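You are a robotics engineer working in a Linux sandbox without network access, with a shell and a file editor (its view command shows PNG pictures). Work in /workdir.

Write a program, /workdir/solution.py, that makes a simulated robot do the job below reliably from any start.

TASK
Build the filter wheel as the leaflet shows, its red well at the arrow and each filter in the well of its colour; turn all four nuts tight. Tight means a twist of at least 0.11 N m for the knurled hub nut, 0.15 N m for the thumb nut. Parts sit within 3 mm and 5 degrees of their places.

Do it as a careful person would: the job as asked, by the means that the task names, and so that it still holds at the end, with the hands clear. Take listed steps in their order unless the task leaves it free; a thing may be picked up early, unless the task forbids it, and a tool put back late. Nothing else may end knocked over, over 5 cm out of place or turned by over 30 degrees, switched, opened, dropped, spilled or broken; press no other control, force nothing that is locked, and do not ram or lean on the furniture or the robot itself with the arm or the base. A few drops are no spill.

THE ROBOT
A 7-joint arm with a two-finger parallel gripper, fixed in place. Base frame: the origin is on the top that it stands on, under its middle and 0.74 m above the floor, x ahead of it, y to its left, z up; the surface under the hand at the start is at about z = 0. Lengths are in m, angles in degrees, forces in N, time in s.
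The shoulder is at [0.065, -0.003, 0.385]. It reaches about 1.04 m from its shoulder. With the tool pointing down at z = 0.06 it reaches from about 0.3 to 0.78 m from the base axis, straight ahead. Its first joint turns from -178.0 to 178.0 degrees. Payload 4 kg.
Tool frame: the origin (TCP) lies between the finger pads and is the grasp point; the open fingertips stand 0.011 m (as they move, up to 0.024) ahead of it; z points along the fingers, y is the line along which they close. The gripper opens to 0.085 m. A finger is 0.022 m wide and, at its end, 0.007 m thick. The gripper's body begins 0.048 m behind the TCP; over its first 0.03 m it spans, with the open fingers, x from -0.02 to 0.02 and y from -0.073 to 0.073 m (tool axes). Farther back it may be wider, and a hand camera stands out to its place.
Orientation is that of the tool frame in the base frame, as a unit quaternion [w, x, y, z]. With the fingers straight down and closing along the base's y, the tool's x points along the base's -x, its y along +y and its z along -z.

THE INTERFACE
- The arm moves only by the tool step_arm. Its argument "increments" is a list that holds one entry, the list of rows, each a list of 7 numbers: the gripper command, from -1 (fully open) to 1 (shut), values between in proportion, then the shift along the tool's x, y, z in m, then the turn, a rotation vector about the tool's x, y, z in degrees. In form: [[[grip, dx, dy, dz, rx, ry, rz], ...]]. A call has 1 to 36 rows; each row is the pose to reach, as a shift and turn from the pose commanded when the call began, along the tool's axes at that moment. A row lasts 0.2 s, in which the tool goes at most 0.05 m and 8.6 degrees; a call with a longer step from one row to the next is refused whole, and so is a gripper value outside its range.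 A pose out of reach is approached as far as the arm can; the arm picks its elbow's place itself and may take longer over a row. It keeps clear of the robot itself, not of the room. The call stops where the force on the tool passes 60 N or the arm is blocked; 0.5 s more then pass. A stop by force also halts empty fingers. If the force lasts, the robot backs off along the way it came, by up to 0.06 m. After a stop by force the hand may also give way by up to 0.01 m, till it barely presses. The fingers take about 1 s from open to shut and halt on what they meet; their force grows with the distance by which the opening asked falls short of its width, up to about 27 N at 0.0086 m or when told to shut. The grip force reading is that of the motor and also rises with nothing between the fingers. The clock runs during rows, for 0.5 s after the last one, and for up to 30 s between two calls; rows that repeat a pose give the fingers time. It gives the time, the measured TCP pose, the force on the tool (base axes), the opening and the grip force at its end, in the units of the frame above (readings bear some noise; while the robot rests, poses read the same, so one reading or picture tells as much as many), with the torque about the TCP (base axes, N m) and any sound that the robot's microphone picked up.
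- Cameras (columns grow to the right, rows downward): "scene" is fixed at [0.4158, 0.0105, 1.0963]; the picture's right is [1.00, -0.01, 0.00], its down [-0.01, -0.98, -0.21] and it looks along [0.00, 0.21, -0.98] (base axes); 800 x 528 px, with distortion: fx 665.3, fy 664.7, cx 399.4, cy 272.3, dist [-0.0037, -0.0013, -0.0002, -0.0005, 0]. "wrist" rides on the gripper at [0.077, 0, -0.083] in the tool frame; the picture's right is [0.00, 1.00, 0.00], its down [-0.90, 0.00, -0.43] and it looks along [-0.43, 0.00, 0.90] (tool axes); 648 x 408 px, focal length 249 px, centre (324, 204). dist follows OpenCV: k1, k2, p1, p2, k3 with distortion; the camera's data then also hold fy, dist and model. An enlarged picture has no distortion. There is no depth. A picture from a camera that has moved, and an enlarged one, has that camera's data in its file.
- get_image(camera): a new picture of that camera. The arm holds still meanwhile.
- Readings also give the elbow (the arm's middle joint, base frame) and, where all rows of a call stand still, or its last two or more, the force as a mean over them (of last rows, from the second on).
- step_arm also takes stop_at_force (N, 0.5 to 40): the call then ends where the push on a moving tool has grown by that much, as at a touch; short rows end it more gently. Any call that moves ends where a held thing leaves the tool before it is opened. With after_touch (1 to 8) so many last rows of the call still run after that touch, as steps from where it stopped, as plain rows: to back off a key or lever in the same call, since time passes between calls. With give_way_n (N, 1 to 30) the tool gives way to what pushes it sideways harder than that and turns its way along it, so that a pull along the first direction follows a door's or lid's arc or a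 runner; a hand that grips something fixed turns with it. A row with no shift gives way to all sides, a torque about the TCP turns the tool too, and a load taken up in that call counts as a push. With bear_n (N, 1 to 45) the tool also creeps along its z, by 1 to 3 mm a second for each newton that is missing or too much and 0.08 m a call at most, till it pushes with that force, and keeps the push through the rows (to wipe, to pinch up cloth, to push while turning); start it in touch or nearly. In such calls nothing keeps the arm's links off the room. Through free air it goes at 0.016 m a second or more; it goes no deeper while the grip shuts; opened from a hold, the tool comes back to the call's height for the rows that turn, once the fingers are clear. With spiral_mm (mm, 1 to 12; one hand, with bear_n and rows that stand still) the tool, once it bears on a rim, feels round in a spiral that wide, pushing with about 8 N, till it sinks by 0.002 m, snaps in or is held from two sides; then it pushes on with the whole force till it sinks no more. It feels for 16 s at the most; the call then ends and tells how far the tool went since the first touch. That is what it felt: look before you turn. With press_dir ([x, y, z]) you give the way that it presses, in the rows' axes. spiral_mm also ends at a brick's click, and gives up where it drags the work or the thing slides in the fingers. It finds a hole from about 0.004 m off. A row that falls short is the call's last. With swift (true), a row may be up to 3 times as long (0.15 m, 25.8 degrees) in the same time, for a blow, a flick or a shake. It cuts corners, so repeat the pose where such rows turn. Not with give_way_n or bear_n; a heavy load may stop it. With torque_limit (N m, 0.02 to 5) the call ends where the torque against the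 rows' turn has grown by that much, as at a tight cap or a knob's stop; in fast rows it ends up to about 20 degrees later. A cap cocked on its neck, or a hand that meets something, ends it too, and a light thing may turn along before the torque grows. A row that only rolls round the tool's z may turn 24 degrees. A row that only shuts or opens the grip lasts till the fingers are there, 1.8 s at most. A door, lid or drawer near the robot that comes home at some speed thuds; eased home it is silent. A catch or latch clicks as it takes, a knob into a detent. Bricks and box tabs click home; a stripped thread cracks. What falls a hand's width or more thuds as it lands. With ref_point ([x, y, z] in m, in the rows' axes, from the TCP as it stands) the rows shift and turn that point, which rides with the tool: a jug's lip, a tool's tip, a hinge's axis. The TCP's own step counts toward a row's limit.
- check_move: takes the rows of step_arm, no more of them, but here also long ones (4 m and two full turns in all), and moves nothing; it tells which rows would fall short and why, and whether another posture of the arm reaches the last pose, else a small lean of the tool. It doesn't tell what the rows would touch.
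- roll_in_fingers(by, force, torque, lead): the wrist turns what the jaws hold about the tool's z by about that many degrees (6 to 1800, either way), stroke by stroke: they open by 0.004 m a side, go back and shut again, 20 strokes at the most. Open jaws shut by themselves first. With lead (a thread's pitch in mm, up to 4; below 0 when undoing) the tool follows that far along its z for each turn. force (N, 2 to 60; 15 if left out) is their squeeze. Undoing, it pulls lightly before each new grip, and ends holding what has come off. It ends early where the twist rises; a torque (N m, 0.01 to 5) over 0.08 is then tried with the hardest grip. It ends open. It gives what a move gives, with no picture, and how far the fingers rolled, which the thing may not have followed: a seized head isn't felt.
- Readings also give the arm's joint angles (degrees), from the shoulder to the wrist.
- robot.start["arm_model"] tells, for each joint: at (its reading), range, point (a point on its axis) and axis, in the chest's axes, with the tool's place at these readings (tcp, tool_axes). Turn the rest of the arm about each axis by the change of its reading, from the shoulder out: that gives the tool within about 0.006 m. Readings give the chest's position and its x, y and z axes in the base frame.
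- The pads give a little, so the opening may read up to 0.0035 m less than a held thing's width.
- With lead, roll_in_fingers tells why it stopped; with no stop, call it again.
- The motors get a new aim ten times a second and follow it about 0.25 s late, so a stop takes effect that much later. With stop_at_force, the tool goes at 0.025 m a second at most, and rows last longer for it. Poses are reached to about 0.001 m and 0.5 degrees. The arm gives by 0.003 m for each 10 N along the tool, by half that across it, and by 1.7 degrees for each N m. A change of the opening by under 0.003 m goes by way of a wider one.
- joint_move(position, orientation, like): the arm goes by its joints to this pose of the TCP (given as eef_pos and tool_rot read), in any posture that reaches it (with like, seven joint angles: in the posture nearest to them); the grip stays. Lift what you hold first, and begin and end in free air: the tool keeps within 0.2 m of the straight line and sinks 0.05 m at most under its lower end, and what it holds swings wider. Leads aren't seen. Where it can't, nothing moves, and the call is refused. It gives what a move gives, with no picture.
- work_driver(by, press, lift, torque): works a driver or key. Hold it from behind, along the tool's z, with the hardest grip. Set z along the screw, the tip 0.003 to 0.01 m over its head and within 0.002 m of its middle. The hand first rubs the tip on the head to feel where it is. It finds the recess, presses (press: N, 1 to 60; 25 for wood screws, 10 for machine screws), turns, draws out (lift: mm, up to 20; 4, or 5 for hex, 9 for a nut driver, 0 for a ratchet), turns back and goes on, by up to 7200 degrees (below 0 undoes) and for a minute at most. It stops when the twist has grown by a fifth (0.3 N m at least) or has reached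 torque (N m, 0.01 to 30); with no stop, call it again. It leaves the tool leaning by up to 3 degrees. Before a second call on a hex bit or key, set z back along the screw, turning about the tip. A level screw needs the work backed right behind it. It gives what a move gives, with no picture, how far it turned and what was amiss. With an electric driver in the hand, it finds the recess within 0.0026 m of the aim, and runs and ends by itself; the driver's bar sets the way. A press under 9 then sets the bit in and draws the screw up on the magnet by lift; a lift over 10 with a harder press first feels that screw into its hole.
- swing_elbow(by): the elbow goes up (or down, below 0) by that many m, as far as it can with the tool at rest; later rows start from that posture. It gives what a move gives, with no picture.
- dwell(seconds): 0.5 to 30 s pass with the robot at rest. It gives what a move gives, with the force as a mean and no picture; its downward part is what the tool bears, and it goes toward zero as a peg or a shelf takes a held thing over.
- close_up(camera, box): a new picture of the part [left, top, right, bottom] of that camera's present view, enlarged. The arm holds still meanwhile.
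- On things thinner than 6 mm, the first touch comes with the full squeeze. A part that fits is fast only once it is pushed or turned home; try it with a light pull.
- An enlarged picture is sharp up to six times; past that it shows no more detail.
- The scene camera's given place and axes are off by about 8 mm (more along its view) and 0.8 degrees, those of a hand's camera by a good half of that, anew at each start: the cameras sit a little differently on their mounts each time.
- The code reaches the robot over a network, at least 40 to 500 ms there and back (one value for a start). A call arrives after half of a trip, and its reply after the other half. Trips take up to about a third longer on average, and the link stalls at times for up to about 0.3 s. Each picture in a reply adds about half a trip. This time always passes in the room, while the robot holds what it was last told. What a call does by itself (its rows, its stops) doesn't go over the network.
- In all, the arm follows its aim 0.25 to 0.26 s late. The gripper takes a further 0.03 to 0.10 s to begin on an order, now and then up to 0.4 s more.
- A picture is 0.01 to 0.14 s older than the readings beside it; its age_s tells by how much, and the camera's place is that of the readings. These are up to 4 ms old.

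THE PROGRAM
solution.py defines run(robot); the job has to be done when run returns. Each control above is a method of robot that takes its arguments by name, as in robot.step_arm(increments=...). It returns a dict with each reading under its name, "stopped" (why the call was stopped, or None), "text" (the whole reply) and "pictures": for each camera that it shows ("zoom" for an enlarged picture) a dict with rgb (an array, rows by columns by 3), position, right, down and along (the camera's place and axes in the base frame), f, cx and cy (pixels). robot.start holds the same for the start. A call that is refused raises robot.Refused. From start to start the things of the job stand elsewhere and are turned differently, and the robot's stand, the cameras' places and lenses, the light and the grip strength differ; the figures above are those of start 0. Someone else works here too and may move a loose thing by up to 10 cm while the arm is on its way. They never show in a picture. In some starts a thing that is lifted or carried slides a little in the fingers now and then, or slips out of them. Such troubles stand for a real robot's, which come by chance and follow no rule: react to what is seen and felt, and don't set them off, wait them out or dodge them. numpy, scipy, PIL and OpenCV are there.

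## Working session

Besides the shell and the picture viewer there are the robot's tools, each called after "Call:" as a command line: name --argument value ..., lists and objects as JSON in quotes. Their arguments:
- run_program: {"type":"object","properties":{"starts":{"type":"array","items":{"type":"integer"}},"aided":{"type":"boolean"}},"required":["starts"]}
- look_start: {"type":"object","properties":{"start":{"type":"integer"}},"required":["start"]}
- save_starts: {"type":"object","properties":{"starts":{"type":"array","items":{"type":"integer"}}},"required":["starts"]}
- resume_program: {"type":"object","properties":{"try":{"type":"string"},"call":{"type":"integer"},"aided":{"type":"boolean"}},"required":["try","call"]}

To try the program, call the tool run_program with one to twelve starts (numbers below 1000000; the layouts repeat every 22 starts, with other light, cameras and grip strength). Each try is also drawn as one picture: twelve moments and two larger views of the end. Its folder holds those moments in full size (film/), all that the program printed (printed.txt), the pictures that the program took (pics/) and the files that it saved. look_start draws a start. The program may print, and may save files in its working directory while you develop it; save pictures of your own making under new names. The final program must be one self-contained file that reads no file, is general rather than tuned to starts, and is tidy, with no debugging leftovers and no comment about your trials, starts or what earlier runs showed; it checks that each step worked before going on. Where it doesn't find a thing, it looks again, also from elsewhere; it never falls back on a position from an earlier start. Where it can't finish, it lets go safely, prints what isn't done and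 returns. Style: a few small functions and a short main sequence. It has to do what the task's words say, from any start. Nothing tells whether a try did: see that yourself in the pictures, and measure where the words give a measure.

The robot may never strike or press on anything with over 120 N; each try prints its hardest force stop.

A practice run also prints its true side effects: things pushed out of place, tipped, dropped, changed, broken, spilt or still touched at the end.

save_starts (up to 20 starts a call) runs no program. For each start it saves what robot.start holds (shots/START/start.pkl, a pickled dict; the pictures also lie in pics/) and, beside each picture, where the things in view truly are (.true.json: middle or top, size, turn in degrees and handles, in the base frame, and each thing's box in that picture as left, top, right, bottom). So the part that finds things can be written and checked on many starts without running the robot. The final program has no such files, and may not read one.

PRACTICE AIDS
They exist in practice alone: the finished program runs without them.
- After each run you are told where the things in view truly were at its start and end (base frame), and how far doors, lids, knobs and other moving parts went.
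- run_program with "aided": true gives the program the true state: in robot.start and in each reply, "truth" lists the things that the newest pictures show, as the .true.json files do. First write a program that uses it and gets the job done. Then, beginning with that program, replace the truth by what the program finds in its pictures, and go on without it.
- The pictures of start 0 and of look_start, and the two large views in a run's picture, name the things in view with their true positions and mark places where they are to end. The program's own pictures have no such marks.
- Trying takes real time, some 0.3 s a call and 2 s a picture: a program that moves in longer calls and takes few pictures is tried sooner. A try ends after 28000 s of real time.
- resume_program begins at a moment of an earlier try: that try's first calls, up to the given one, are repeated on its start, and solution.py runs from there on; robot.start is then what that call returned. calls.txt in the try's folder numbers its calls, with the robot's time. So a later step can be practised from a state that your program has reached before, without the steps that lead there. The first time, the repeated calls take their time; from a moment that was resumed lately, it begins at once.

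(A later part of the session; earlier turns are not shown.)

```bash
cd /workdir && wc -l src/*.py && cat build.sh && cat src/a_model.py src/b_vision.py
```

```text
  137 src/a_model.py
  586 src/b_vision.py
  253 src/c_arm.py
  303 src/d_table.py
  502 src/e_task.py
   54 src/z_debug.py
 1835 total
cd /workdir; cat src/[a-e]_*.py src/z_debug.py > solution.py; python3 -m py_compile solution.py
"""Builds the filter wheel model: finds the parts, stacks them as the leaflet shows, tightens the nuts.

Lengths are in metres and angles in degrees unless a name says otherwise.
"""
import copy
from dataclasses import dataclass, replace
from functools import cached_property, partial

import cv2
import numpy as np
from scipy import ndimage
from scipy.optimize import least_squares
from scipy.spatial.transform import Rotation

MM = 0.001
UP = np.array([0.0, 0.0, 1.0])


# ------------------------------------------------------------------ the kit

@dataclass(frozen=True)
class Kind:
    """Shape of a kind of part, in mm."""
    radius: float       # of its footprint
    height: float
    rings: tuple        # (radius, height) of the round edges seen from above, the bore's last
    face: tuple         # (radius, height) at which its colour shows
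    colours: tuple
    grip: tuple         # width between the pads, and height of the fingertips over its foot
    body: tuple         # (radius, bottom, top) of its cylinders, the widest first
    leans: tuple = ()   # how far from upright it can come to rest after a fall


CELL_COLOURS = ('green', 'yellow', 'red', 'white', 'purple', 'blue')
KINDS = {
    'bush': Kind(11, 12, ((10.7, 12), (7.0, 12)), (9, 12), ('orange', 'yellow'), (22, 3), ((10.8, 0, 12),), (90,)),
    'wheel': Kind(64, 18, ((64, 9), (12.8, 18), (6.5, 18)), (21, 9), ('black',), (26, 11), ((64, 0, 9.3), (12.8, 9.3, 18))),
    'cell': Kind(14, 15, ((13.8, 15), (11.2, 15)), (12.5, 15), CELL_COLOURS, (28, 8), ((13.9, 0, 15),), (90,)),
    'disc': Kind(33, 13, ((33, 3), (12.6, 13), (6.5, 13)), (20, 3), ('white',), (25.5, 5), ((33, 0, 3), (12.6, 3, 13))),
    'hub nut': Kind(13, 12, ((12.6, 12), (3.7, 12)), (9, 12), ('red',), (26, 3), ((12.7, 0, 12),), (90,)),
    'spacer': Kind(8, 37.4, ((7.7, 37.4), (3.8, 37.4)), (6, 37.4), ('white',), (16, 22), ((7.8, 0, 37.4),), (90,)),
    'cover': Kind(21.4, 18.4, ((21.4, 18.4), (16.4, 18.4)), (19, 18.4), ('black',), (42.5, 8.5), ((21.4, 6.5, 18.4),)),
    'thumb nut': Kind(11.5, 13, ((11.2, 13), (3.7, 13)), (9, 13), ('yellow', 'orange', 'white'), (23, 4),
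                      ((11.3, 5, 13), (7.8, 0, 5)), (55, 90, 180)),
}

LARGE = ('wheel', 'disc', 'cover')      # the parts that are a plate with a hub
KEYED = ('wheel', 'cover')      # the parts whose yaw matters
CLAMPS = ('disc', 'hub nut', 'cover')   # those that go on only with the wheel's red well at the arrow

# The base's frame has its origin under the spindle, and the arrow on its -y axis.
BASE_TOP = 16 * MM
BASE_HALF = np.array([94.55, 93.1]) * MM
BASE_MIDDLE = np.array([0, 1.6, 0]) * MM
SENSOR = np.array([0, -43.9, 16.9]) * MM
POSTS = np.array([[0, 78, 0], [-75, -55, 0], [75, -55, 0]]) * MM
WELL_ANGLES = {'red': -90, 'yellow': -30, 'green': 30, 'blue': 90, 'purple': 150, 'white': 210}
WELL_CIRCLE = 44 * MM
WHEEL_SEAT = 28 * MM
COVER_PLATE = 6 * MM
COVER_MIDDLE, COVER_HALF = np.array([0, 11, 0]) * MM, np.array([87.9, 79]) * MM
COVER_CORNERS = COVER_MIDDLE + np.array([[-1, -1, 0], [1, -1, 0], [1, 1, 0], [-1, 1, 0]]) * np.r_[COVER_HALF, 0]
BOARD_WIDTH, BOARD_LENGTH, BOARD_LEAN = 0.412, 0.296, 30.7


# ------------------------------------------------------------------ geometry

def wrap(angle):
    return (angle + 180) % 360 - 180


def unit(angle):
    """Level unit vectors at these headings."""
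    a = np.radians(angle)
    return np.stack([np.cos(a), np.sin(a), 0 * a], -1)


def bearing(vector):
    return np.degrees(np.arctan2(vector[1], vector[0]))


def apart(a, b):
    """Distance on the table."""
    return np.linalg.norm(np.asarray(a)[..., :2] - np.asarray(b)[..., :2], axis=-1)


def turned(vectors, yaw):
    yaw = np.asarray(yaw, float)[..., None] if np.ndim(yaw) else yaw
    v = np.asarray(vectors, float)
    return v[..., :1] * unit(yaw) + v[..., 1:2] * unit(yaw + 90) + v[..., 2:] * UP


def placed(points, pose):
    """Points of a thing's own frame at the pose (x, y, yaw), or at each of many poses."""
    pose = np.asarray(pose, float)
    origin = pose * [1, 1, 0]
    return turned(points, pose[..., 2]) + (origin[:, None] if pose.ndim > 1 else origin)


def ring(centre, radius, count=40):
    """A level circle as an edge: its points and its direction at each."""
    angles = np.arange(count) * 360 / count
    return np.stack([np.asarray(centre) + radius * unit(angles), unit(angles + 90)])


def line(a, b, count=24):
    a, b = np.asarray(a, float), np.asarray(b, float)
    return np.stack([np.linspace(a, b, count), np.tile((b - a) / np.linalg.norm(b - a), (count, 1))])


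def polygon(corners, count):
    return joined(line(corners[i - 1], corners[i], count) for i in range(len(corners)))


def joined(edges):
    return np.concatenate(list(edges), 1)


def edges_at(edges, pose):
    return placed(edges[0], pose), turned(edges[1], np.asarray(pose)[..., 2])


def combinations(*ranges):
    return np.stack(np.meshgrid(*ranges, indexing='ij'), -1).reshape(-1, len(ranges))


def best_of(score, *ranges):
    """Grid search: the best combination of values from the ranges, and its score."""
    grid = combinations(*ranges)
    scores = np.concatenate([score(chunk) for chunk in np.array_split(grid, len(grid) // 2000 + 1)])
    return grid[np.argmax(scores)], scores.max()


def span(middle, half, step):
    count = round(half / step)
    return middle + step * np.arange(-count, count + 1)


# ------------------------------------------------------------------ pictures

class Picture:
    """An undistorted picture and the pose of its camera."""

    def __init__(self, raw, position, mount=np.zeros(6)):
        self.rgb = raw['rgb'].astype(np.float32)
        self.focal, self.centre = raw['f'], np.array([raw['cx'], raw['cy']]) - 0.5
        axes = np.stack([raw['right'], raw['down'], raw['along']], 1)
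        self.given = np.array(position, float), Rotation.from_matrix(axes).as_matrix()
        self.correct(mount)

    @cached_property
    def tensor(self):
        return edge_tensor(self.rgb, 1.0)

    def correct(self, mount):
        """Applies the camera's mounting error: a shift and a turn (radians) in its own axes."""
        position, axes = self.given
        self.position = position + axes @ mount[:3]
        self.axes = axes @ Rotation.from_rotvec(mount[3:6]).as_matrix()

    def project(self, points):
        local = (points - self.position) @ self.axes
        return local[..., :2] / np.maximum(local[..., 2:], 1e-3) * self.focal + self.centre

    def on_level(self, pixels, z):
        rays = np.insert((np.asarray(pixels) - self.centre) / self.focal, 2, 1, -1) @ self.axes.T
        return self.position + rays * (z - self.position[2]) / np.minimum(rays[..., 2:], -0.1)

    def shows(self, points, border=3):
        pixels = self.project(points)
        return np.all((pixels > border) & (pixels < np.array(self.rgb.shape[1::-1]) - border), -1)

    def sample(self, points, image=None):
        return lookup(self.rgb if image is None else image, self.project(points))

    def pixel_size(self, point):
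        return np.linalg.norm(point - self.position) / self.focal

    def normals(self, points, directions):
        step = self.project(points + 0.1 * MM * directions) - self.project(points)
        step /= np.linalg.norm(step, axis=-1, keepdims=True) + 1e-12
        return step[..., ::-1] * [1, -1]

    def expected_tensor(self, points, directions):
        x, y = np.moveaxis(self.normals(points, directions), -1, 0)
        return np.stack([x * x - y * y, 2 * x * y], -1)

    def edge_score(self, points, directions):
        """Up to 1: how well the picture's edges follow these directions at these points."""
        return (self.sample(points, self.tensor) * self.expected_tensor(points, directions)).sum(-1).mean(-1)

    def nearest_edges(self, points, directions, reach):
        """The strongest edge within reach of each point: its pixel, its normal and a weight."""
        pixels, normals = self.project(points), self.normals(points, directions)
        size = self.pixel_size(points.mean(0))
        offsets = span(0, max(2, reach / size) + 1, 0.25)
        across = pixels[:, None] + offsets[:, None] * normals[:, None]
        along = normals[:, None, ::-1] * [1, -1]
        profile = np.mean([lookup(self.rgb, across + k * along) for k in (-1, 0, 1)], 0)
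        slope = np.linalg.norm(ndimage.gaussian_filter1d(profile, 3, axis=1, order=1), axis=2) * 4
        peak = slope[:, 1:-1].argmax(1) + 1
        before, top, after = (slope[np.arange(len(peak)), peak + k] for k in (-1, 0, 1))
        shift = offsets[peak] + np.clip(0.125 * (after - before) / np.maximum(2 * top - before - after, 1e-6), -0.2, 0.2)
        found = (peak > 3) & (peak < len(offsets) - 4) & (top > 2.5) & self.shows(points)
        return pixels + shift[:, None] * normals, normals, found * size / MM

    def with_pixels(self, rgb):
        other = copy.copy(self)
        other.rgb = rgb
        vars(other).pop('tensor', None)
        return other

    def patch(self, point, size, count=160):
        """A square of the view round a point, with pixels of this size there."""
        scale = self.pixel_size(point) / size
        corner = self.project(point) * scale - count / 2
        other = self.with_pixels(cv2.warpAffine(cv2.GaussianBlur(self.rgb, (0, 0), 0.4 / scale), np.c_[scale * np.eye(2), -corner],
                                                (count, count), borderMode=cv2.BORDER_REPLICATE))
        other.focal, other.centre = self.focal * scale, self.centre * scale - corner
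        return other

    def blue_only(self):
        """The same view with nothing but how much bluer than red each pixel is."""
        return self.with_pixels(np.dstack([0.3 * (self.rgb[..., 2] - self.rgb[..., 0])] * 3))


def lookup(image, pixels):
    """The image's values at these pixels, 0 outside it."""
    flat = np.clip(pixels.reshape(-1, 2), -9, 9999).astype(np.float32)
    padded = np.resize(flat, (len(flat) // 1024 + 1, 1024, 2))
    values = cv2.remap(image, padded, None, cv2.INTER_LINEAR)
    return values.reshape((-1,) + image.shape[2:])[:len(flat)].reshape(pixels.shape[:-1] + image.shape[2:])


def edge_tensor(rgb, blur):
    """Cosine and sine of twice each pixel's edge normal, faded out where the contrast is faint."""
    image = cv2.GaussianBlur(np.log(rgb + 40), (0, 0), blur)
    gx, gy = cv2.Sobel(image, -1, 1, 0) / 8, cv2.Sobel(image, -1, 0, 1) / 8
    xx, xy, yy = (gx * gx).sum(2), (gx * gy).sum(2), (gy * gy).sum(2)
    return np.dstack([xx - yy, 2 * xy]) / (cv2.dilate(xx + yy, np.ones((3, 3))) * 0.8 + 0.02 ** 2)[..., None]


def fit(pictures, model, guess, scale, reaches):
    """Refines the parameters of model(parameters, picture) -> edges till these lie on the pictures' edges.

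    Gives the parameters, and for each edge point whether a picture's edge runs through it.
    """
    values = np.array(guess, float)
    for reach in reaches:
        seen = [picture.nearest_edges(*model(values, picture), reach) for picture in pictures]

        def misses(trial):
            parts = []
            for picture, (pixels, normals, weights) in zip(pictures, seen):
                points = model(trial, picture)[0]
                parts.append(((picture.project(points) - pixels) * normals).sum(1) * weights)
            return np.concatenate(parts + [0.02 * (trial - guess) / scale])

        result = least_squares(misses, values, loss='cauchy', f_scale=reach / MM / 4, x_scale=scale, max_nfev=15)
        values = result.x
    used = np.concatenate([weights for _, _, weights in seen]) > 0
    return values, used & (np.abs(result.fun[:len(used)]) < 0.5)


# ------------------------------------------------------------------ finding things

@dataclass(eq=False)
class Thing:
    kind: str
    pose: np.ndarray    # x, y, yaw
    colour: str
    score: float
    lean: float = 0.0   # of its axis from upright, toward the yaw
    floor: float = 0.0  # the height of what it rests on

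    @property
    def foot(self):
        return np.r_[self.pose[:2], self.floor]

    @property
    def axes(self):
        return Rotation.from_euler('yz', [self.lean, self.pose[2]], degrees=True).as_matrix()

    @property
    def middle(self):
        """Of a large part's hub, or of a small part's widest cylinder."""
        if self.kind in LARGE:
            return self.foot + UP * np.mean(KINDS[self.kind].body[-1][1:]) * MM
        radius, *ends = body_of(self.kind).T
        lean = np.radians(self.lean)
        return self.foot + UP * np.max(radius * np.sin(lean) - np.array(ends) * np.cos(lean))


@dataclass
class Sighting:
    """How a part differs from where it should be, as a hand with this heading sees it."""
    heading: float
    score: float
    ahead: float        # mm
    aside: float        # mm
    turn: float = 0.0
    pitch: float = 0.0

    @property
    def change(self):
        """Of the pose (x, y, yaw)."""
        return turned([self.ahead, self.aside, 0], self.heading) * MM + UP * self.turn

    def agrees(self, within):
        return self.score > 0.25 and np.hypot(self.ahead, self.aside) < within and abs(self.turn) < 4.5


def colour_names(rgb, table):
    """Names the colour of each pixel, balanced against the table's grey."""
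    hue, saturation, value = cv2.split(cv2.cvtColor(np.float32(rgb / np.maximum(table, 1)), cv2.COLOR_RGB2HSV))
    hues = np.array(['red', 'orange', 'yellow', 'green', 'blue', 'purple', 'red'])
    return np.where((saturation < 0.3) | (value < 0.25), np.where(value < 0.5, 'black', 'white'),
                    hues[np.searchsorted([15, 35, 80, 180, 250, 325], hue)])


def colour_name(samples, table):
    return str(colour_names(np.median(samples, 0)[None, None], table)[0, 0])


def table_colour(picture, point):
    around = joined(ring(point * [1, 1, 0], radius) for radius in (0.025, 0.05, 0.08, 0.11))[0]
    samples = picture.sample(around[picture.shows(around)])
    grey = samples[(np.ptp(samples, axis=1) < 0.3 * samples.max(1, initial=1)) & (samples.sum(1) > 180)]
    bright = grey[grey.sum(1) >= np.median(grey.sum(1))] if len(grey) else np.full((1, 3), 170.0)
    return np.median(bright, 0)


def ring_kernels(radius, step):
    """Two kernels that sum an edge tensor round a circle."""
    offsets = span(0, radius + 3 * step, step)
    x, y = np.meshgrid(offsets, offsets)
    weight = np.exp(-0.5 * ((np.hypot(x, y) - radius) / (0.6 * step)) ** 2)
    angle = 2 * np.arctan2(y, x)
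    return np.float32([np.cos(angle), np.sin(angle)]) * weight / weight.sum()


def well_place(colour):
    return WELL_CIRCLE * unit(WELL_ANGLES[colour])


def part_edges(kind):
    """The edges that a part shows from any side, in its own frame."""
    edges = [ring(UP * z * MM, radius * MM) for radius, z in KINDS[kind].rings]
< truncated lines 358-457 >
...return [thing for thing in things if thing and thing.score > 0.33]


def body_of(kind):
    """A large part's hub, or a small part's cylinders, with their ends counted from its middle."""
    body = np.array(KINDS[kind].body[-(kind in LARGE):]) * MM
    return body - body[0, 1:].mean() * np.array([0, 1, 1])


def footprint(thing):
    """Radius and height of an upright cylinder round the part."""
    radius, height = KINDS[thing.kind].radius * MM, KINDS[thing.kind].height * MM
    sine, cosine = np.sin(np.radians(thing.lean)), abs(np.cos(np.radians(thing.lean)))
    return np.hypot(radius, height / 2 * (thing.lean % 180 > 0)), height * cosine + 2 * radius * sine


def body_edges(thing, eye, gap=1.2 * MM):
    """The edges that a round part shows to an eye, however it lies."""
    body, bore = body_of(thing.kind), KINDS[thing.kind].rings[-1][0] * MM
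    view = (eye - thing.middle) @ thing.axes / np.linalg.norm(eye - thing.middle)
    rims = [(radius, z) for radius, *ends in [*body, (bore, body[:, 1].min(), body[:, 2].max())] for z in ends]
    flanks = [(radius * unit(bearing(view) + side), low, high) for radius, low, high in body for side in (-90, 90)]
    edges = joined([ring(UP * z, radius, round(2 * np.pi * radius / gap)) for radius, z in rims]
                   + [line(at + UP * low, at + UP * high, round((high - low) / gap)) for at, low, high in flanks])
    rays = edges[0, :, None, None] + np.array([0.7, 1.5, 3, 6, 10, 15])[:, None, None] * MM * view
    hidden = np.any((apart(rays, UP) < body[:, 0] - 1e-5) & (rays[..., 2] > body[:, 1]) & (rays[..., 2] < body[:, 2]), (1, 2))
    points, directions = edges[:, ~hidden & (np.abs(edges[1] @ view) < 0.87)] @ thing.axes.T
    return points + thing.middle, directions


def tint(rgb, table, colours):
    """For each pixel: above 0 where it has one of these colours, below where not, 0 where that can't be told from the table."""
    names, dark = colour_names(rgb, table), rgb.max(2) < 0.28 * table.max()
    if colours == ('white',):
        return -2 * np.float32(dark | ~np.isin(names, ('white', 'black')))
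    if colours == ('black',):
        return np.float32(dark)
    return np.float32(np.where(names == 'white', -1.0 * (rgb.max(2) < 250), 2.0 * np.isin(names, colours) - 1))


def body_maps(picture, colouring, thing):
    """For a round part with its middle at any pixel of a patch: the evidence in edges and colour, and the score."""
    size = picture.pixel_size(thing.middle)
    half = int(1.2 * np.linalg.norm(body_of(thing.kind)[:, :2], axis=1).max() / size) + 4
    corner, kernels = picture.project(thing.middle) - half, np.zeros((3, 2 * half + 1, 2 * half + 1), np.float32)
    edges = body_edges(thing, picture.position)
    columns, rows = np.clip(np.int32(picture.project(edges[0]) - corner + 0.5), 0, 2 * half).T
    np.add.at(kernels, (slice(2), rows, columns), picture.expected_tensor(*edges).T)
    for radius, *ends in body_of(thing.kind):
        rims = joined(ring(UP * z, radius, 24) for z in ends)[0] @ thing.axes.T + thing.middle
        cv2.fillConvexPoly(kernels[2], cv2.convexHull(np.int32((picture.project(rims) - corner) * 16)), 1, shift=4)
    cosine, sine, colour = (cv2.filter2D(plane, -1, kernel, borderType=cv2.BORDER_CONSTANT)
                            for plane, kernel in zip([*cv2.split(picture.tensor), colouring], kernels))
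    return np.float32(np.dstack([cosine + sine - 0.3 * len(rows) + 0.2 * (size / MM) ** 2 * colour,
                                 (cosine + sine) / len(rows) + 0.2 * colour / kernels[2].sum()]))


def match_body(views, guess, yaws, shifts):
    """The best of these yaws and shifts for a round part with its lean; and the evidence for it."""
    matches = []
    for yaw in yaws:
        thing = replace(guess, pose=np.r_[guess.pose[:2], yaw])
        evidence, scores = np.mean([picture.sample(thing.middle + shifts, body_maps(picture, colouring, thing))
                                    for picture, colouring in views], 0).T
        x, y, z = shifts[evidence.argmax()]
        best = replace(thing, pose=thing.pose + [x, y, 0], floor=thing.floor + z, score=scores[evidence.argmax()])
        matches.append((evidence.max(), best))
    return max(matches, key=lambda match: match[0])


def colours_of(part):
    """Those of its body or hub."""
    return {'cell': (part.colour,), 'wheel': ('white',)}.get(part.kind, KINDS[part.kind].colours)


def is_like(part, other):
    return part.kind == other.kind and colours_of(part) == colours_of(other)


def rests(kind):
    return 0, *KINDS[kind].leans


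def resting_pose(pictures, guess, leans, shifts):
    """The part that is at one of these shifts from the guess, the way it lies. Two views also tell its height."""
    coarse, fine = [[(view, cv2.GaussianBlur(tint(view.rgb, table_colour(picture, guess.foot), colours_of(guess)), (0, 0), 1))
                     for picture in pictures for view in [picture.patch(guess.middle, size * MM)]] for size in (0.7, 0.45)]
    nudges = combinations(span(0, 1.2, 0.3), span(0, 1.2, 0.3), span(0, 2 * (len(pictures) > 1), 0.5)) * MM
    matches = []
    for lean in leans:
        half = 180 * (lean % 180 > 0)
        _, thing = match_body(coarse, replace(guess, lean=lean), span(guess.pose[2], half, 10), shifts)
        matches.append(match_body(fine, thing, span(thing.pose[2], half / 20, 1.5), nudges))
    log('  rest', guess.kind, guess.foot, [(m[1].lean, round(float(m[0])), round(float(m[1].score), 2)) for m in matches])
    _, best = max(matches, key=lambda match: match[0] * (1 if match[1].lean else 1.2))
    return best if best.kind not in LARGE or face_colour(pictures[0], best) in KINDS[best.kind].colours else replace(best, score=0)


def around(reach, depth=0):
    """Shifts up to so many mm to the sides, and up or down."""
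    return combinations(span(0, reach, 1), span(0, reach, 1), span(0, depth, 2)) * MM


def shows_lead_in(picture, nut):
    """Whether the hub nut has its underside up, where the bore's chamfer is wider."""
    def rim(radius):
        return best_of(lambda poses: picture.edge_score(*edges_at(ring(nut.floor * UP + 12 * MM * UP, radius * MM), poses)),
                       span(nut.pose[0], 0.8 * MM, 0.05 * MM), span(nut.pose[1], 0.8 * MM, 0.05 * MM), [0])[1]
    return rim(4.42) > rim(3.92)


def likely_spots(picture, middle, half, colours, known):
    """Small patches of these colours, or for white of any contrast, beside the known things; the clearest first."""
    grid = ground_grid(picture, middle, half) + UP * 10 * MM
    rgb, shown = picture.sample(grid), picture.shows(grid)
    table = table_colour(picture, grid.mean((0, 1)))
    marks = tint(rgb, table, colours)
    if colours == ('white',):
        grey = np.uint8(np.where(shown, rgb.mean(2), table.mean()))
        marks = marks + np.minimum(np.abs(np.log((grey + 20.0) / (cv2.medianBlur(grey, 41) + 20.0))) / 0.2, 1)
    for thing in known:
        shown &= apart(grid, thing.pose) > footprint(thing)[0] + 3 * MM
    smooth = cv2.GaussianBlur(np.float32(np.maximum(marks, 0) * shown), (0, 0), 12)
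    xx, xy, yy = (cv2.Sobel(smooth, -1, 2 - k, k) * 36 for k in range(3))
    compact = -(xx + yy) / 2 - np.hypot((xx - yy) / 2, xy)    # the weaker curvature, which a long edge lacks
    peaks = (compact > 0.035) & (compact == cv2.dilate(compact, np.ones((21, 21))))
    return grid[peaks][np.argsort(-compact[peaks])] * [1, 1, 0]


def rank(thing):
    """A large part wins over the rings that it bears."""
    return thing.score + 0.3 * (thing.kind in KEYED and thing.score > 0.45)


def covers(thing, other):
    return apart(thing.pose, other.pose) < 0.85 * (KINDS[thing.kind].radius + 8) * MM


def distinct(things):
    """Keeps the best reading of each spot."""
    kept = []
    for thing in sorted(things, key=rank, reverse=True):
        if not any(covers(other, thing) for other in kept):
            kept.append(thing)
    return kept


def sight(picture, kind, foot, yaw, sideways=3.2):
    """Compares a part that the hand camera sees from close by with the place where its foot should be."""
    heading, top = bearing(picture.given[1][:, 0]) + 90, UP * KINDS[kind].height * MM
    points, directions = (turned(part, yaw) for part in close_edges(kind, turned(picture.position - foot, -yaw)))
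    shown = picture.shows(points + foot)

    def edges(ahead, aside, turn=0, pitch=0):
        spin = Rotation.from_rotvec(UP * turn + unit(heading + 90) * pitch, degrees=True).as_matrix()
        return (points[shown] - top) @ spin.T + top + foot + turned([ahead, aside, 0], heading) * MM, directions[shown] @ spin.T

    def score(grid):
        return np.array([picture.edge_score(*edges(*row)) for row in grid])

    if shown.mean() < 0.3:
        return Sighting(heading, 0, 0, 0)
    rough, _ = best_of(score, span(0, 8, 0.4), span(0, sideways, 0.4))
    if kind in KEYED:
        rough, _ = best_of(score, [rough[0]], [rough[1]], span(0, 8, 0.25))
        rough, _ = best_of(score, span(rough[0], 2, 0.4), [rough[1]], span(rough[2], 0.5, 0.5), span(0, 10, 2))
    values, _ = fit([picture], lambda values, _: edges(*values), rough, np.ones(len(rough)), [0.9 * MM, 0.5 * MM])
    return Sighting(heading, score([values])[0], *values)


def base_edges(picture, pose):
    """The sensor's rim and the top edges of the plate, but for those whose side faces the camera."""
    eye = turned(picture.position - pose * [1, 1, 0], -pose[2]) - BASE_MIDDLE
    edges = [ring(SENSOR, 11.8 * MM)]
    for axis in (0, 1):
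        for sign in (-1, 1):
            if sign * eye[axis] < BASE_HALF[axis]:
                middle = BASE_MIDDLE + UP * BASE_TOP + sign * BASE_HALF[axis] * np.eye(3)[axis]
                edges.append(line(middle - 0.08 * np.eye(3)[1 - axis], middle + 0.08 * np.eye(3)[1 - axis], 30))
    return joined(edges)


def blueness(picture):
    red, green, blue = cv2.split(picture.rgb)
    return (blue - red) / (blue + red + 30)


def find_base(picture, middle, half, yaw=None, step=2 * MM):
    """The base's pose from its blue plate, or None. The dark sensor tells which way it faces, unless a yaw is known."""
    x, y = np.meshgrid(span(middle[0], half, step), span(middle[1], half, step))
    blue = blueness(picture)
    mask = np.uint8(picture.sample(np.dstack([x, y, 0 * x + BASE_TOP]), blue) > 0.38)
    for outline in cv2.findContours(mask, cv2.RETR_EXTERNAL, cv2.CHAIN_APPROX_NONE)[0]:
        (column, row), sides, angle = cv2.minAreaRect(outline)
        if all(abs(side * step - 0.192) < 0.016 for side in sides):
            centre = np.array([x[0, 0] + column * step, y[0, 0] + row * step, 0])
            poses = np.array([centre - turned(BASE_MIDDLE, turn) + UP * turn for turn in wrap(angle + np.arange(4) * 90)])
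            if yaw is not None:
                return poses[np.argmin(np.abs(wrap(poses[:, 2] - yaw)))]
            sensor = picture.sample(placed(ring(SENSOR, 7 * MM)[0], poses), blue).mean(1)
            if np.sort(sensor)[0] < 0.7 * np.sort(sensor)[2]:
                return poses[np.argmin(sensor)]
    return None


def wheel_turn(picture, base):
    """By how much the mounted wheel's red well is off the arrow."""
    wells = joined(ring(well_place(colour) + UP * (WHEEL_SEAT + 9.3 * MM), 19.3 * MM) for colour in WELL_ANGLES)
    rough = wheel_yaw(picture, base * [1, 1, 0] + UP * WHEEL_SEAT)
    pose, _ = best_of(lambda poses: picture.edge_score(*edges_at(wells, poses)), [base[0]], [base[1]], span(rough, 12, 0.25))
    log('  wheel', wrap(pose[2] - base[2]), _, wrap(rough - base[2]))
    return wrap(pose[2] - base[2])


def on_board(across, up):
    """Points of the leaflet's board, in a frame at the middle of its foot with y to the back."""
    across, up = np.broadcast_arrays(across, up)
    lean = np.radians(BOARD_LEAN)
    return np.stack([across, up * np.sin(lean), up * np.cos(lean) + 4 * MM], -1).reshape(-1, 3)


def find_leaflet(picture, base):
    """The pose of the leaflet's board: a printed rectangle with plain surroundings, facing the base."""
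    grey = np.log(picture.rgb.min(2) + 40)
    busy = cv2.GaussianBlur(np.float32(cv2.morphologyEx(grey, cv2.MORPH_GRADIENT, np.ones((3, 3))) > 0.2), (0, 0), 2)
    half = BOARD_WIDTH / 2
    inside = on_board(*np.meshgrid(np.linspace(0.02 - half, half - 0.02, 13), np.linspace(0.02, 0.26, 9)))
    around = np.concatenate([on_board(np.linspace(-half, half, 20), -0.02)]
                            + [on_board(side * (half + 0.02), np.linspace(0, 0.28, 10)) for side in (-1, 1)])

    def poses_of(grid):
        return base * [1, 1, 0] + grid[:, :1] * unit(grid[:, 2]) + grid[:, 1:2] * unit(grid[:, 2] + 90) + grid[:, 2:] * UP

    def printed(grid):
        poses = poses_of(grid)
        return picture.sample(placed(inside, poses), busy).mean(1) - picture.sample(placed(around, poses), busy).mean(1)

    rough = poses_of(best_of(printed, span(0, 0.24, 0.02), span(0.3, 0.18, 0.015), np.arange(-180, 180, 5))[0][None])[0]
    outline = joined([line(*on_board([-half, half], 0), 40)]
                     + [line(*on_board(across, [0, 0.27]), 16) for across in (-half, half)])
    return best_of(lambda poses: picture.edge_score(*edges_at(outline, poses)),
                   span(rough[0], 0.05, 3 * MM), span(rough[1], 0.05, 3 * MM), span(rough[2], 15, 0.8))


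def behind_board(picture, leaflet, point):
    """Whether the line of sight to a point of the table passes through the leaflet."""
    half = BOARD_WIDTH / 2 + 0.005
    corners = placed(on_board([-half, half, half, -half], [0, 0, BOARD_LENGTH, BOARD_LENGTH]), leaflet)
    shadow = picture.position + (corners - picture.position) * picture.position[2] / np.maximum(
        picture.position[2] - corners[:, 2:], 0.01)
    return cv2.pointPolygonTest(np.float32(shadow[:, :2]), tuple(point[:2].tolist()), False) > 0


def calibrate(pictures, base):
    """From several views of the base: the hand camera's mounting error, the base's pose and the table's level."""
    edges = {picture.blue_only(): base_edges(picture, base) for picture in pictures}

    def model(values, picture):
        picture.correct(values[:6])
        points, directions = edges_at(edges[picture], values[6:9])
        return points + UP * values[9], directions

    values, matched = fit(list(edges), model, np.r_[np.zeros(6), base, 0], np.r_[[MM] * 8, 0.3, 0.2 * MM],
                          np.array([14, 10, 6, 3, 1.5, 0.8, 0.5]) * MM)
    return values[:6], values[6:9], values[9], matched.mean()


def refine_base(picture, guess):
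    """The base's exact pose, or None where too little of its outline matches, lengthwise or crosswise."""
    edges = base_edges(picture, guess)
    pose, matched = fit([picture.blue_only()], lambda values, _: edges_at(edges, values), guess,
                        np.array([MM, MM, 1]), np.array([6, 3, 1.5, 0.7]) * MM)
    support = (edges[1][matched, :2] ** 2).sum(0)
    log('  base', (pose - guess) * [1e3, 1e3, 1], support)
    return pose if support.min() > 14 else None
```

```bash
cd /workdir && cat src/c_arm.py src/z_debug.py
```

```text
# ------------------------------------------------------------------ the arm

SHOULDER = np.array([0.06, 0, 0.385])
WRIST_BACK = 0.3095
CAMERA = np.array([0.0769, 0, -0.083])
CAMERA_PITCH = 25.5
FULL_OPENING = 0.0853
WIDE_VIEW = (133, 0, 515, 240)
BASE_VIEW = (70, 0, 578, 320)


class Setback(Exception):
    """A step that didn't work this time."""


class Unfinished(Exception):
    """A step that can't be done."""


@dataclass(frozen=True, eq=False)
class Pose:
    """A tool pose: the camera's side faces the heading, and a tilt leans the fingers that way."""
    point: np.ndarray
    heading: float
    tilt: float = 0.0

    @property
    def axes(self):
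        c, s = np.cos(np.radians(self.tilt)), np.sin(np.radians(self.tilt))
        return turned([[c, 0, s], [0, -1, 0], [s, 0, -c]], self.heading).T

    @property
    def polar(self):
        """Radius and azimuth about the first joint, height, the wrist's turn from straight out, tilt."""
        azimuth = bearing(self.point - SHOULDER)
        return np.array([apart(self.point, SHOULDER), azimuth, self.point[2], wrap(self.heading - azimuth), self.tilt])

    @staticmethod
    def from_polar(radius, azimuth, height, turn, tilt):
        return Pose(SHOULDER * [1, 1, 0] + radius * unit(azimuth) + UP * height, azimuth + turn, tilt)

    @staticmethod
    def from_axes(point, axes):
        return Pose(point, bearing(axes[:, 0]), np.degrees(np.arcsin(axes[2, 0])))

    def shifted(self, by):
        return Pose(self.point + by, self.heading, self.tilt)

    def at_height(self, z):
        return self.shifted(UP * (z - self.point[2]))

    def in_reach(self):
        stretch = np.linalg.norm(self.point - WRIST_BACK * self.axes[:, 2] - SHOULDER)
        return 0.25 < stretch < 0.728 and abs(self.polar[3]) < 160


def path(polars, step):
    """Poses from the first polar pose through the others, at most one step apart."""
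    poses = []
    for a, b in zip(polars, polars[1:]):
        d = b - a
        length = np.linalg.norm([d[0], np.radians(d[1]) * max(a[0], b[0]), d[2]])
        count = int(np.ceil(max(length / step, np.hypot(d[1] + d[3], d[4]) / 7.5, 0.1)))
        poses += [Pose.from_polar(*(a + d * k / count)) for k in range(1, count + 1)]
    return poses


def above(pose, height):
    """Where the tool comes from and goes to: straight up, or back along the fingers where they lean inward."""
    return pose.shifted(height * (UP if pose.tilt > -2 else -pose.axes[:, 2]))


def tip_ahead(opening):
    """How far the fingertips stand ahead of the TCP at this opening."""
    return np.sqrt(0.0575 ** 2 - (0.037 - (FULL_OPENING - opening) / 2) ** 2) - 0.033


def hand_points(opening):
    """Points on the outside of the fingers, the gripper, its camera and the wrist, in the tool frame."""
    half, tip = opening / 2 / MM, tip_ahead(opening) / MM
    sections = [(11, half, tip), (11, half + 7, tip), (11, half + 9, tip - 15), (12, half + 13, tip - 30),
                (16, half + 22, tip - 40), (20, half + 30, tip - 50), (20, 68, -60), (20, 68, -90)]
    fingers = [(k * x, side * y, z) for x, y, z in sections for k in (-1, -0.5, 0, 0.5, 1) for side in (-1, 1)]
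    boxes = [(x, side * y, z) for x, y, z in [(-57, 17, -80), (-57, 17, -118), (65, 15, -76), (92, 15, -76),
                                              (99, 15, -105), (78, 48, -128), (78, 48, -168)] for side in (-1, 0, 1)]
    body = [ring(UP * z, radius, 12)[0] for z, radius in [(-80, 40), (-130, 40), (-200, 45), (-260, 55), (-320, 60)]]
    return np.concatenate([fingers, boxes, *body]) * MM


@dataclass(eq=False)
class Held:
    """A part in the fingers, described as it will stand when it is put down."""
    thing: Thing
    offset: np.ndarray      # of its foot, in the tool frame
    yaw: float              # from the tool's heading
    tilt: float             # of the tool
    width: float
    mark: Sighting = None   # how the hand camera saw it, if the grip is upright and centred

    def pose_for(self, foot, heading):
        """The tool pose that has the part's foot at this point."""
        pose = Pose(foot, heading, self.tilt)
        return pose.shifted(-pose.axes @ self.offset)

    def outline(self):
        if self.thing.kind == 'cover':      # the yaw of one that fell is not known
            rim = ring(np.zeros(3), 0.127, 48)[0] if self.thing.floor else polygon(COVER_CORNERS, 12)[0]
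        else:
            rim = ring(np.zeros(3), footprint(self.thing)[0], 16)[0]
        points = np.concatenate([rim, rim / 2, rim + UP * 4 * MM])
        return self.offset + turned(points, self.yaw) @ Pose(UP, 0, self.tilt).axes


class Arm:
    """The robot's controls, in a frame whose z is zero on the table."""

    def __init__(self, robot):
        self.robot = robot
        self.opening, self.held = FULL_OPENING, None
        self.level, self.mount, self.scene_shift = 0.0, np.zeros(6), np.zeros(3)
        self.note(robot.start)

    def note(self, reply, aim=None):
        """Takes in a reply. Each move misses its aim by a little and the next counts from the aim, so that is kept too."""
        self.reply, self.width = reply, reply['width']
        self.axes = Rotation.from_quat(np.roll(reply['tool_rot'], -1)).as_matrix()
        self.pose = Pose.from_axes(np.array(reply['eef_pos']) - UP * self.level, self.axes)
        if aim is None or reply['stopped'] or np.linalg.norm(aim.point - self.pose.point) > 4 * MM:
            self.aim, self.aim_axes = self.pose, self.axes
        else:
            miss = Rotation.from_matrix(aim.axes.T @ self.axes).as_rotvec()
            self.aim_axes = aim.axes @ Rotation.from_rotvec(miss / 4).as_matrix()
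            self.aim = Pose.from_axes(aim.point + (self.pose.point - aim.point) / 4, self.aim_axes)
        self.polar = self.aim.polar
        roll = reply['joint angles'][4] + reply['joint angles'][6]
        self.polar[3] = roll + wrap(self.polar[3] - roll)
        return reply

    def order(self, control, **arguments):
        try:
            return getattr(self.robot, control)(**arguments)
        except self.robot.Refused as refusal:
            raise Setback(f'the robot refused: {refusal}') from None

    def shape(self):
        """Points on the hand and on what it holds, in the tool frame."""
        hand = hand_points(max(self.width, self.opening))
        return np.concatenate([hand, self.held.outline()]) if self.held else hand

    def foot(self):
        """Where the middle of the held part's underside is."""
        return self.pose.point + self.axes @ self.held.offset

    def rows(self, poses):
        grip = float(np.clip(1 - 2 * self.opening / FULL_OPENING, -1, 1))
        return [[[grip, *map(float, (pose.point - self.aim.point) @ self.aim_axes),
                  *map(float, Rotation.from_matrix(self.aim_axes.T @ pose.axes).as_rotvec(degrees=True))] for pose in poses]]

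    def steps(self, waypoints, step=0.04):
        return path([self.polar] + [pose.polar for pose in waypoints], step)

    def play(self, poses, **options):
        """Runs through the poses, less than half a turn to a call. Gives the reason for a stop, or None."""
        while poses:
            count = next((i for i, pose in enumerate(poses[:36]) if np.trace(self.aim_axes.T @ pose.axes) < -0.85), 36)
            part, poses = poses[:max(count, 1)], poses[max(count, 1):]
            if self.note(self.order('step_arm', increments=self.rows(part), **options), part[-1])['stopped']:
                return self.reply['stopped']
        return None

    def follow(self, poses):
        stopped = self.play(poses + poses[-1:])
        if stopped or np.linalg.norm(self.pose.point - poses[-1].point) > 6 * MM:
            raise Setback(f'a move ended short ({stopped})')

    def move(self, *waypoints, step=0.04):
        """A move through free air."""
        self.follow(self.steps(waypoints, step))

    def go_toward(self, polars, step):
        """A move through free air that need only go as far as the arm can."""
        poses = path([self.polar, *np.array(polars)], step)
        if self.play(poses + poses[-1:]):
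            raise Setback(f'a move ended short ({self.reply["stopped"]})')

    def withdraw(self, height):
        """Backs off to this height, then unwinds the wrist if it is near the end of its range."""
        top = above(self.aim, max(height - self.aim.point[2], 0)).polar
        top[3] = self.polar[3] + wrap(top[3] - self.polar[3])
        self.go_toward([top, np.r_[top[:3], np.clip(top[3], -150, 150), top[4]]], 0.02)

    def raise_elbow(self):
        """Brings the elbow back up if steep poses have made it drift to one side."""
        wrist = self.pose.point - WRIST_BACK * self.axes[:, 2]
        aside = (self.reply['elbow'] - SHOULDER) @ unit(bearing(wrist - SHOULDER) + 90)
        if abs(aside) > 0.1:
            self.note(self.order('swing_elbow', by=0.3))
            log('  ELBOW', aside, (self.reply['elbow'] - SHOULDER) @ unit(bearing(wrist - SHOULDER) + 90), self.reply['stopped'], self.reply['joint angles'])

    def wrist_flipped(self):
        """Steep poses can flip the wrist over, and then it can't turn through its middle."""
        return abs(self.reply['joint angles'][4]) > 80

    def take_usual_posture(self):
        """From a parked pose: stretches the wrist, where the two postures are close, and changes over."""
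        log('  POSTURE', self.reply['joint angles'])
        pose = Pose.from_polar(0.56, self.polar[1], 0.37, 0, 40)
        self.go_toward([pose.polar], 0.04)
        log('  POSTURE', self.reply['joint angles'])
        self.note(self.order('joint_move', position=list(pose.point), like=[pose.heading, 15, 0, 110, 0, 15, 0],
                             orientation=list(np.roll(Rotation.from_matrix(pose.axes).as_quat(), 1))))
        log('  POSTURE', self.reply['joint angles'], self.reply['stopped'])

    def feel(self, pose, force, step=2 * MM):
        """Moves slowly toward a pose and stops at a touch. Tells whether it touched."""
        stopped = self.play(self.steps([pose], step), stop_at_force=force)
        if stopped and 'force' not in stopped:
            raise Setback(stopped)
        return stopped is not None

    def work_in(self):
        """Bears down on a rim and feels round for the hole."""
        self.note(self.order('step_arm', increments=self.rows([self.aim] * 3), bear_n=10, spiral_mm=4))
        log('  spiral', self.reply['stopped'])

    def set_fingers(self, opening):
        self.opening = opening
        grip = self.rows([self.aim])[0][0][0]
        self.note(self.order('step_arm', increments=[[[grip, 0, 0, 0, 0, 0, 0]] * 2]), self.aim)

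    def can_follow(self, waypoints):
        poses = self.steps(waypoints)
        picks = np.unique(np.linspace(0, len(poses) - 1, 30).round().astype(int))
        return 'every row is in reach' in self.order('check_move', increments=self.rows([poses[i] for i in picks]))['text']

    def wrist_picture(self, box=WIDE_VIEW):
        raw = self.order('close_up', camera='wrist', box=[int(round(edge)) for edge in box])['pictures']['zoom']
        return Picture(raw, self.pose.point + self.axes @ CAMERA, self.mount)

    def wrist_zoom(self, point, half):
        """An enlarged picture of what lies within half of a point."""
        c, s = np.cos(np.radians(CAMERA_PITCH)), np.sin(np.radians(CAMERA_PITCH))
        axes = np.array([[0, -c, -s], [1, 0, 0], [0, -s, c]])
        local = ((point - self.pose.point) @ self.axes - CAMERA) @ axes - self.mount[:3]
        size = np.clip(249 * half / local[2], 34, 204) * np.array([324 / 204, 1])
        middle = np.clip(249 * local[:2] / local[2] + [324, 204], size, [648, 408] - size)
        return self.wrist_picture([*(middle - size), *(middle + size)])

    def scene_picture(self, box=(0, 0, 800, 528)):
        raw = self.order('close_up', camera='scene', box=list(box))['pictures']['zoom']
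        return Picture(raw, raw['position'] + self.scene_shift)




import time
np.set_printoptions(precision=3, suppress=True, linewidth=200)
DEBUG = True
_t0 = time.time()
_count = [0, 0]


def clock():
    return f'real {time.time() - _t0:.0f} cpu {time.process_time():.0f}'


def log(*a):
    with open('log.txt', 'a') as f:
        print(f'[{_count[0]}/{_count[1] - 1}]', *[round(float(x), 4) if isinstance(x, (float, np.floating)) else x for x in a], file=f)


_print = print


def print(*a, **k):
    if 'file' not in k:
        log('>>>', *a)
    _print(*a, **k)


_order = Arm.order


def _counted(self, control, **arguments):
    _count[0] += 1
    _count[1] += control == 'close_up'
    reply = _order(self, control, **arguments)
    for text in reply['text'].split('\n'):
        if any(word in text for word in ('sound', 'thud', 'click', 'crack')):
            log('  HEARD', text[:160])
    if control != 'roll_in_fingers' and reply.get('stopped') and 'asked' not in reply['stopped']:
        log('  STOP', reply['stopped'][:200], reply['width'])
    return reply


Arm.order = _counted


def test_torque(arm, step):
    return [t['yaw'] for t in arm.reply.get('truth') or [] if 'nut' in t['name'] and apart(t['centre'], arm.pose.point) < 0.01]


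def true_state(arm, thing):
    truth = arm.reply.get('truth') or []
    near = sorted(truth, key=lambda t: apart(t['centre'], thing.pose))[:1]
    return ''.join(f"TRUE {t['name']} {t['centre']} tilt {t['tilt']} yaw {t['yaw']}" for t in near)
```

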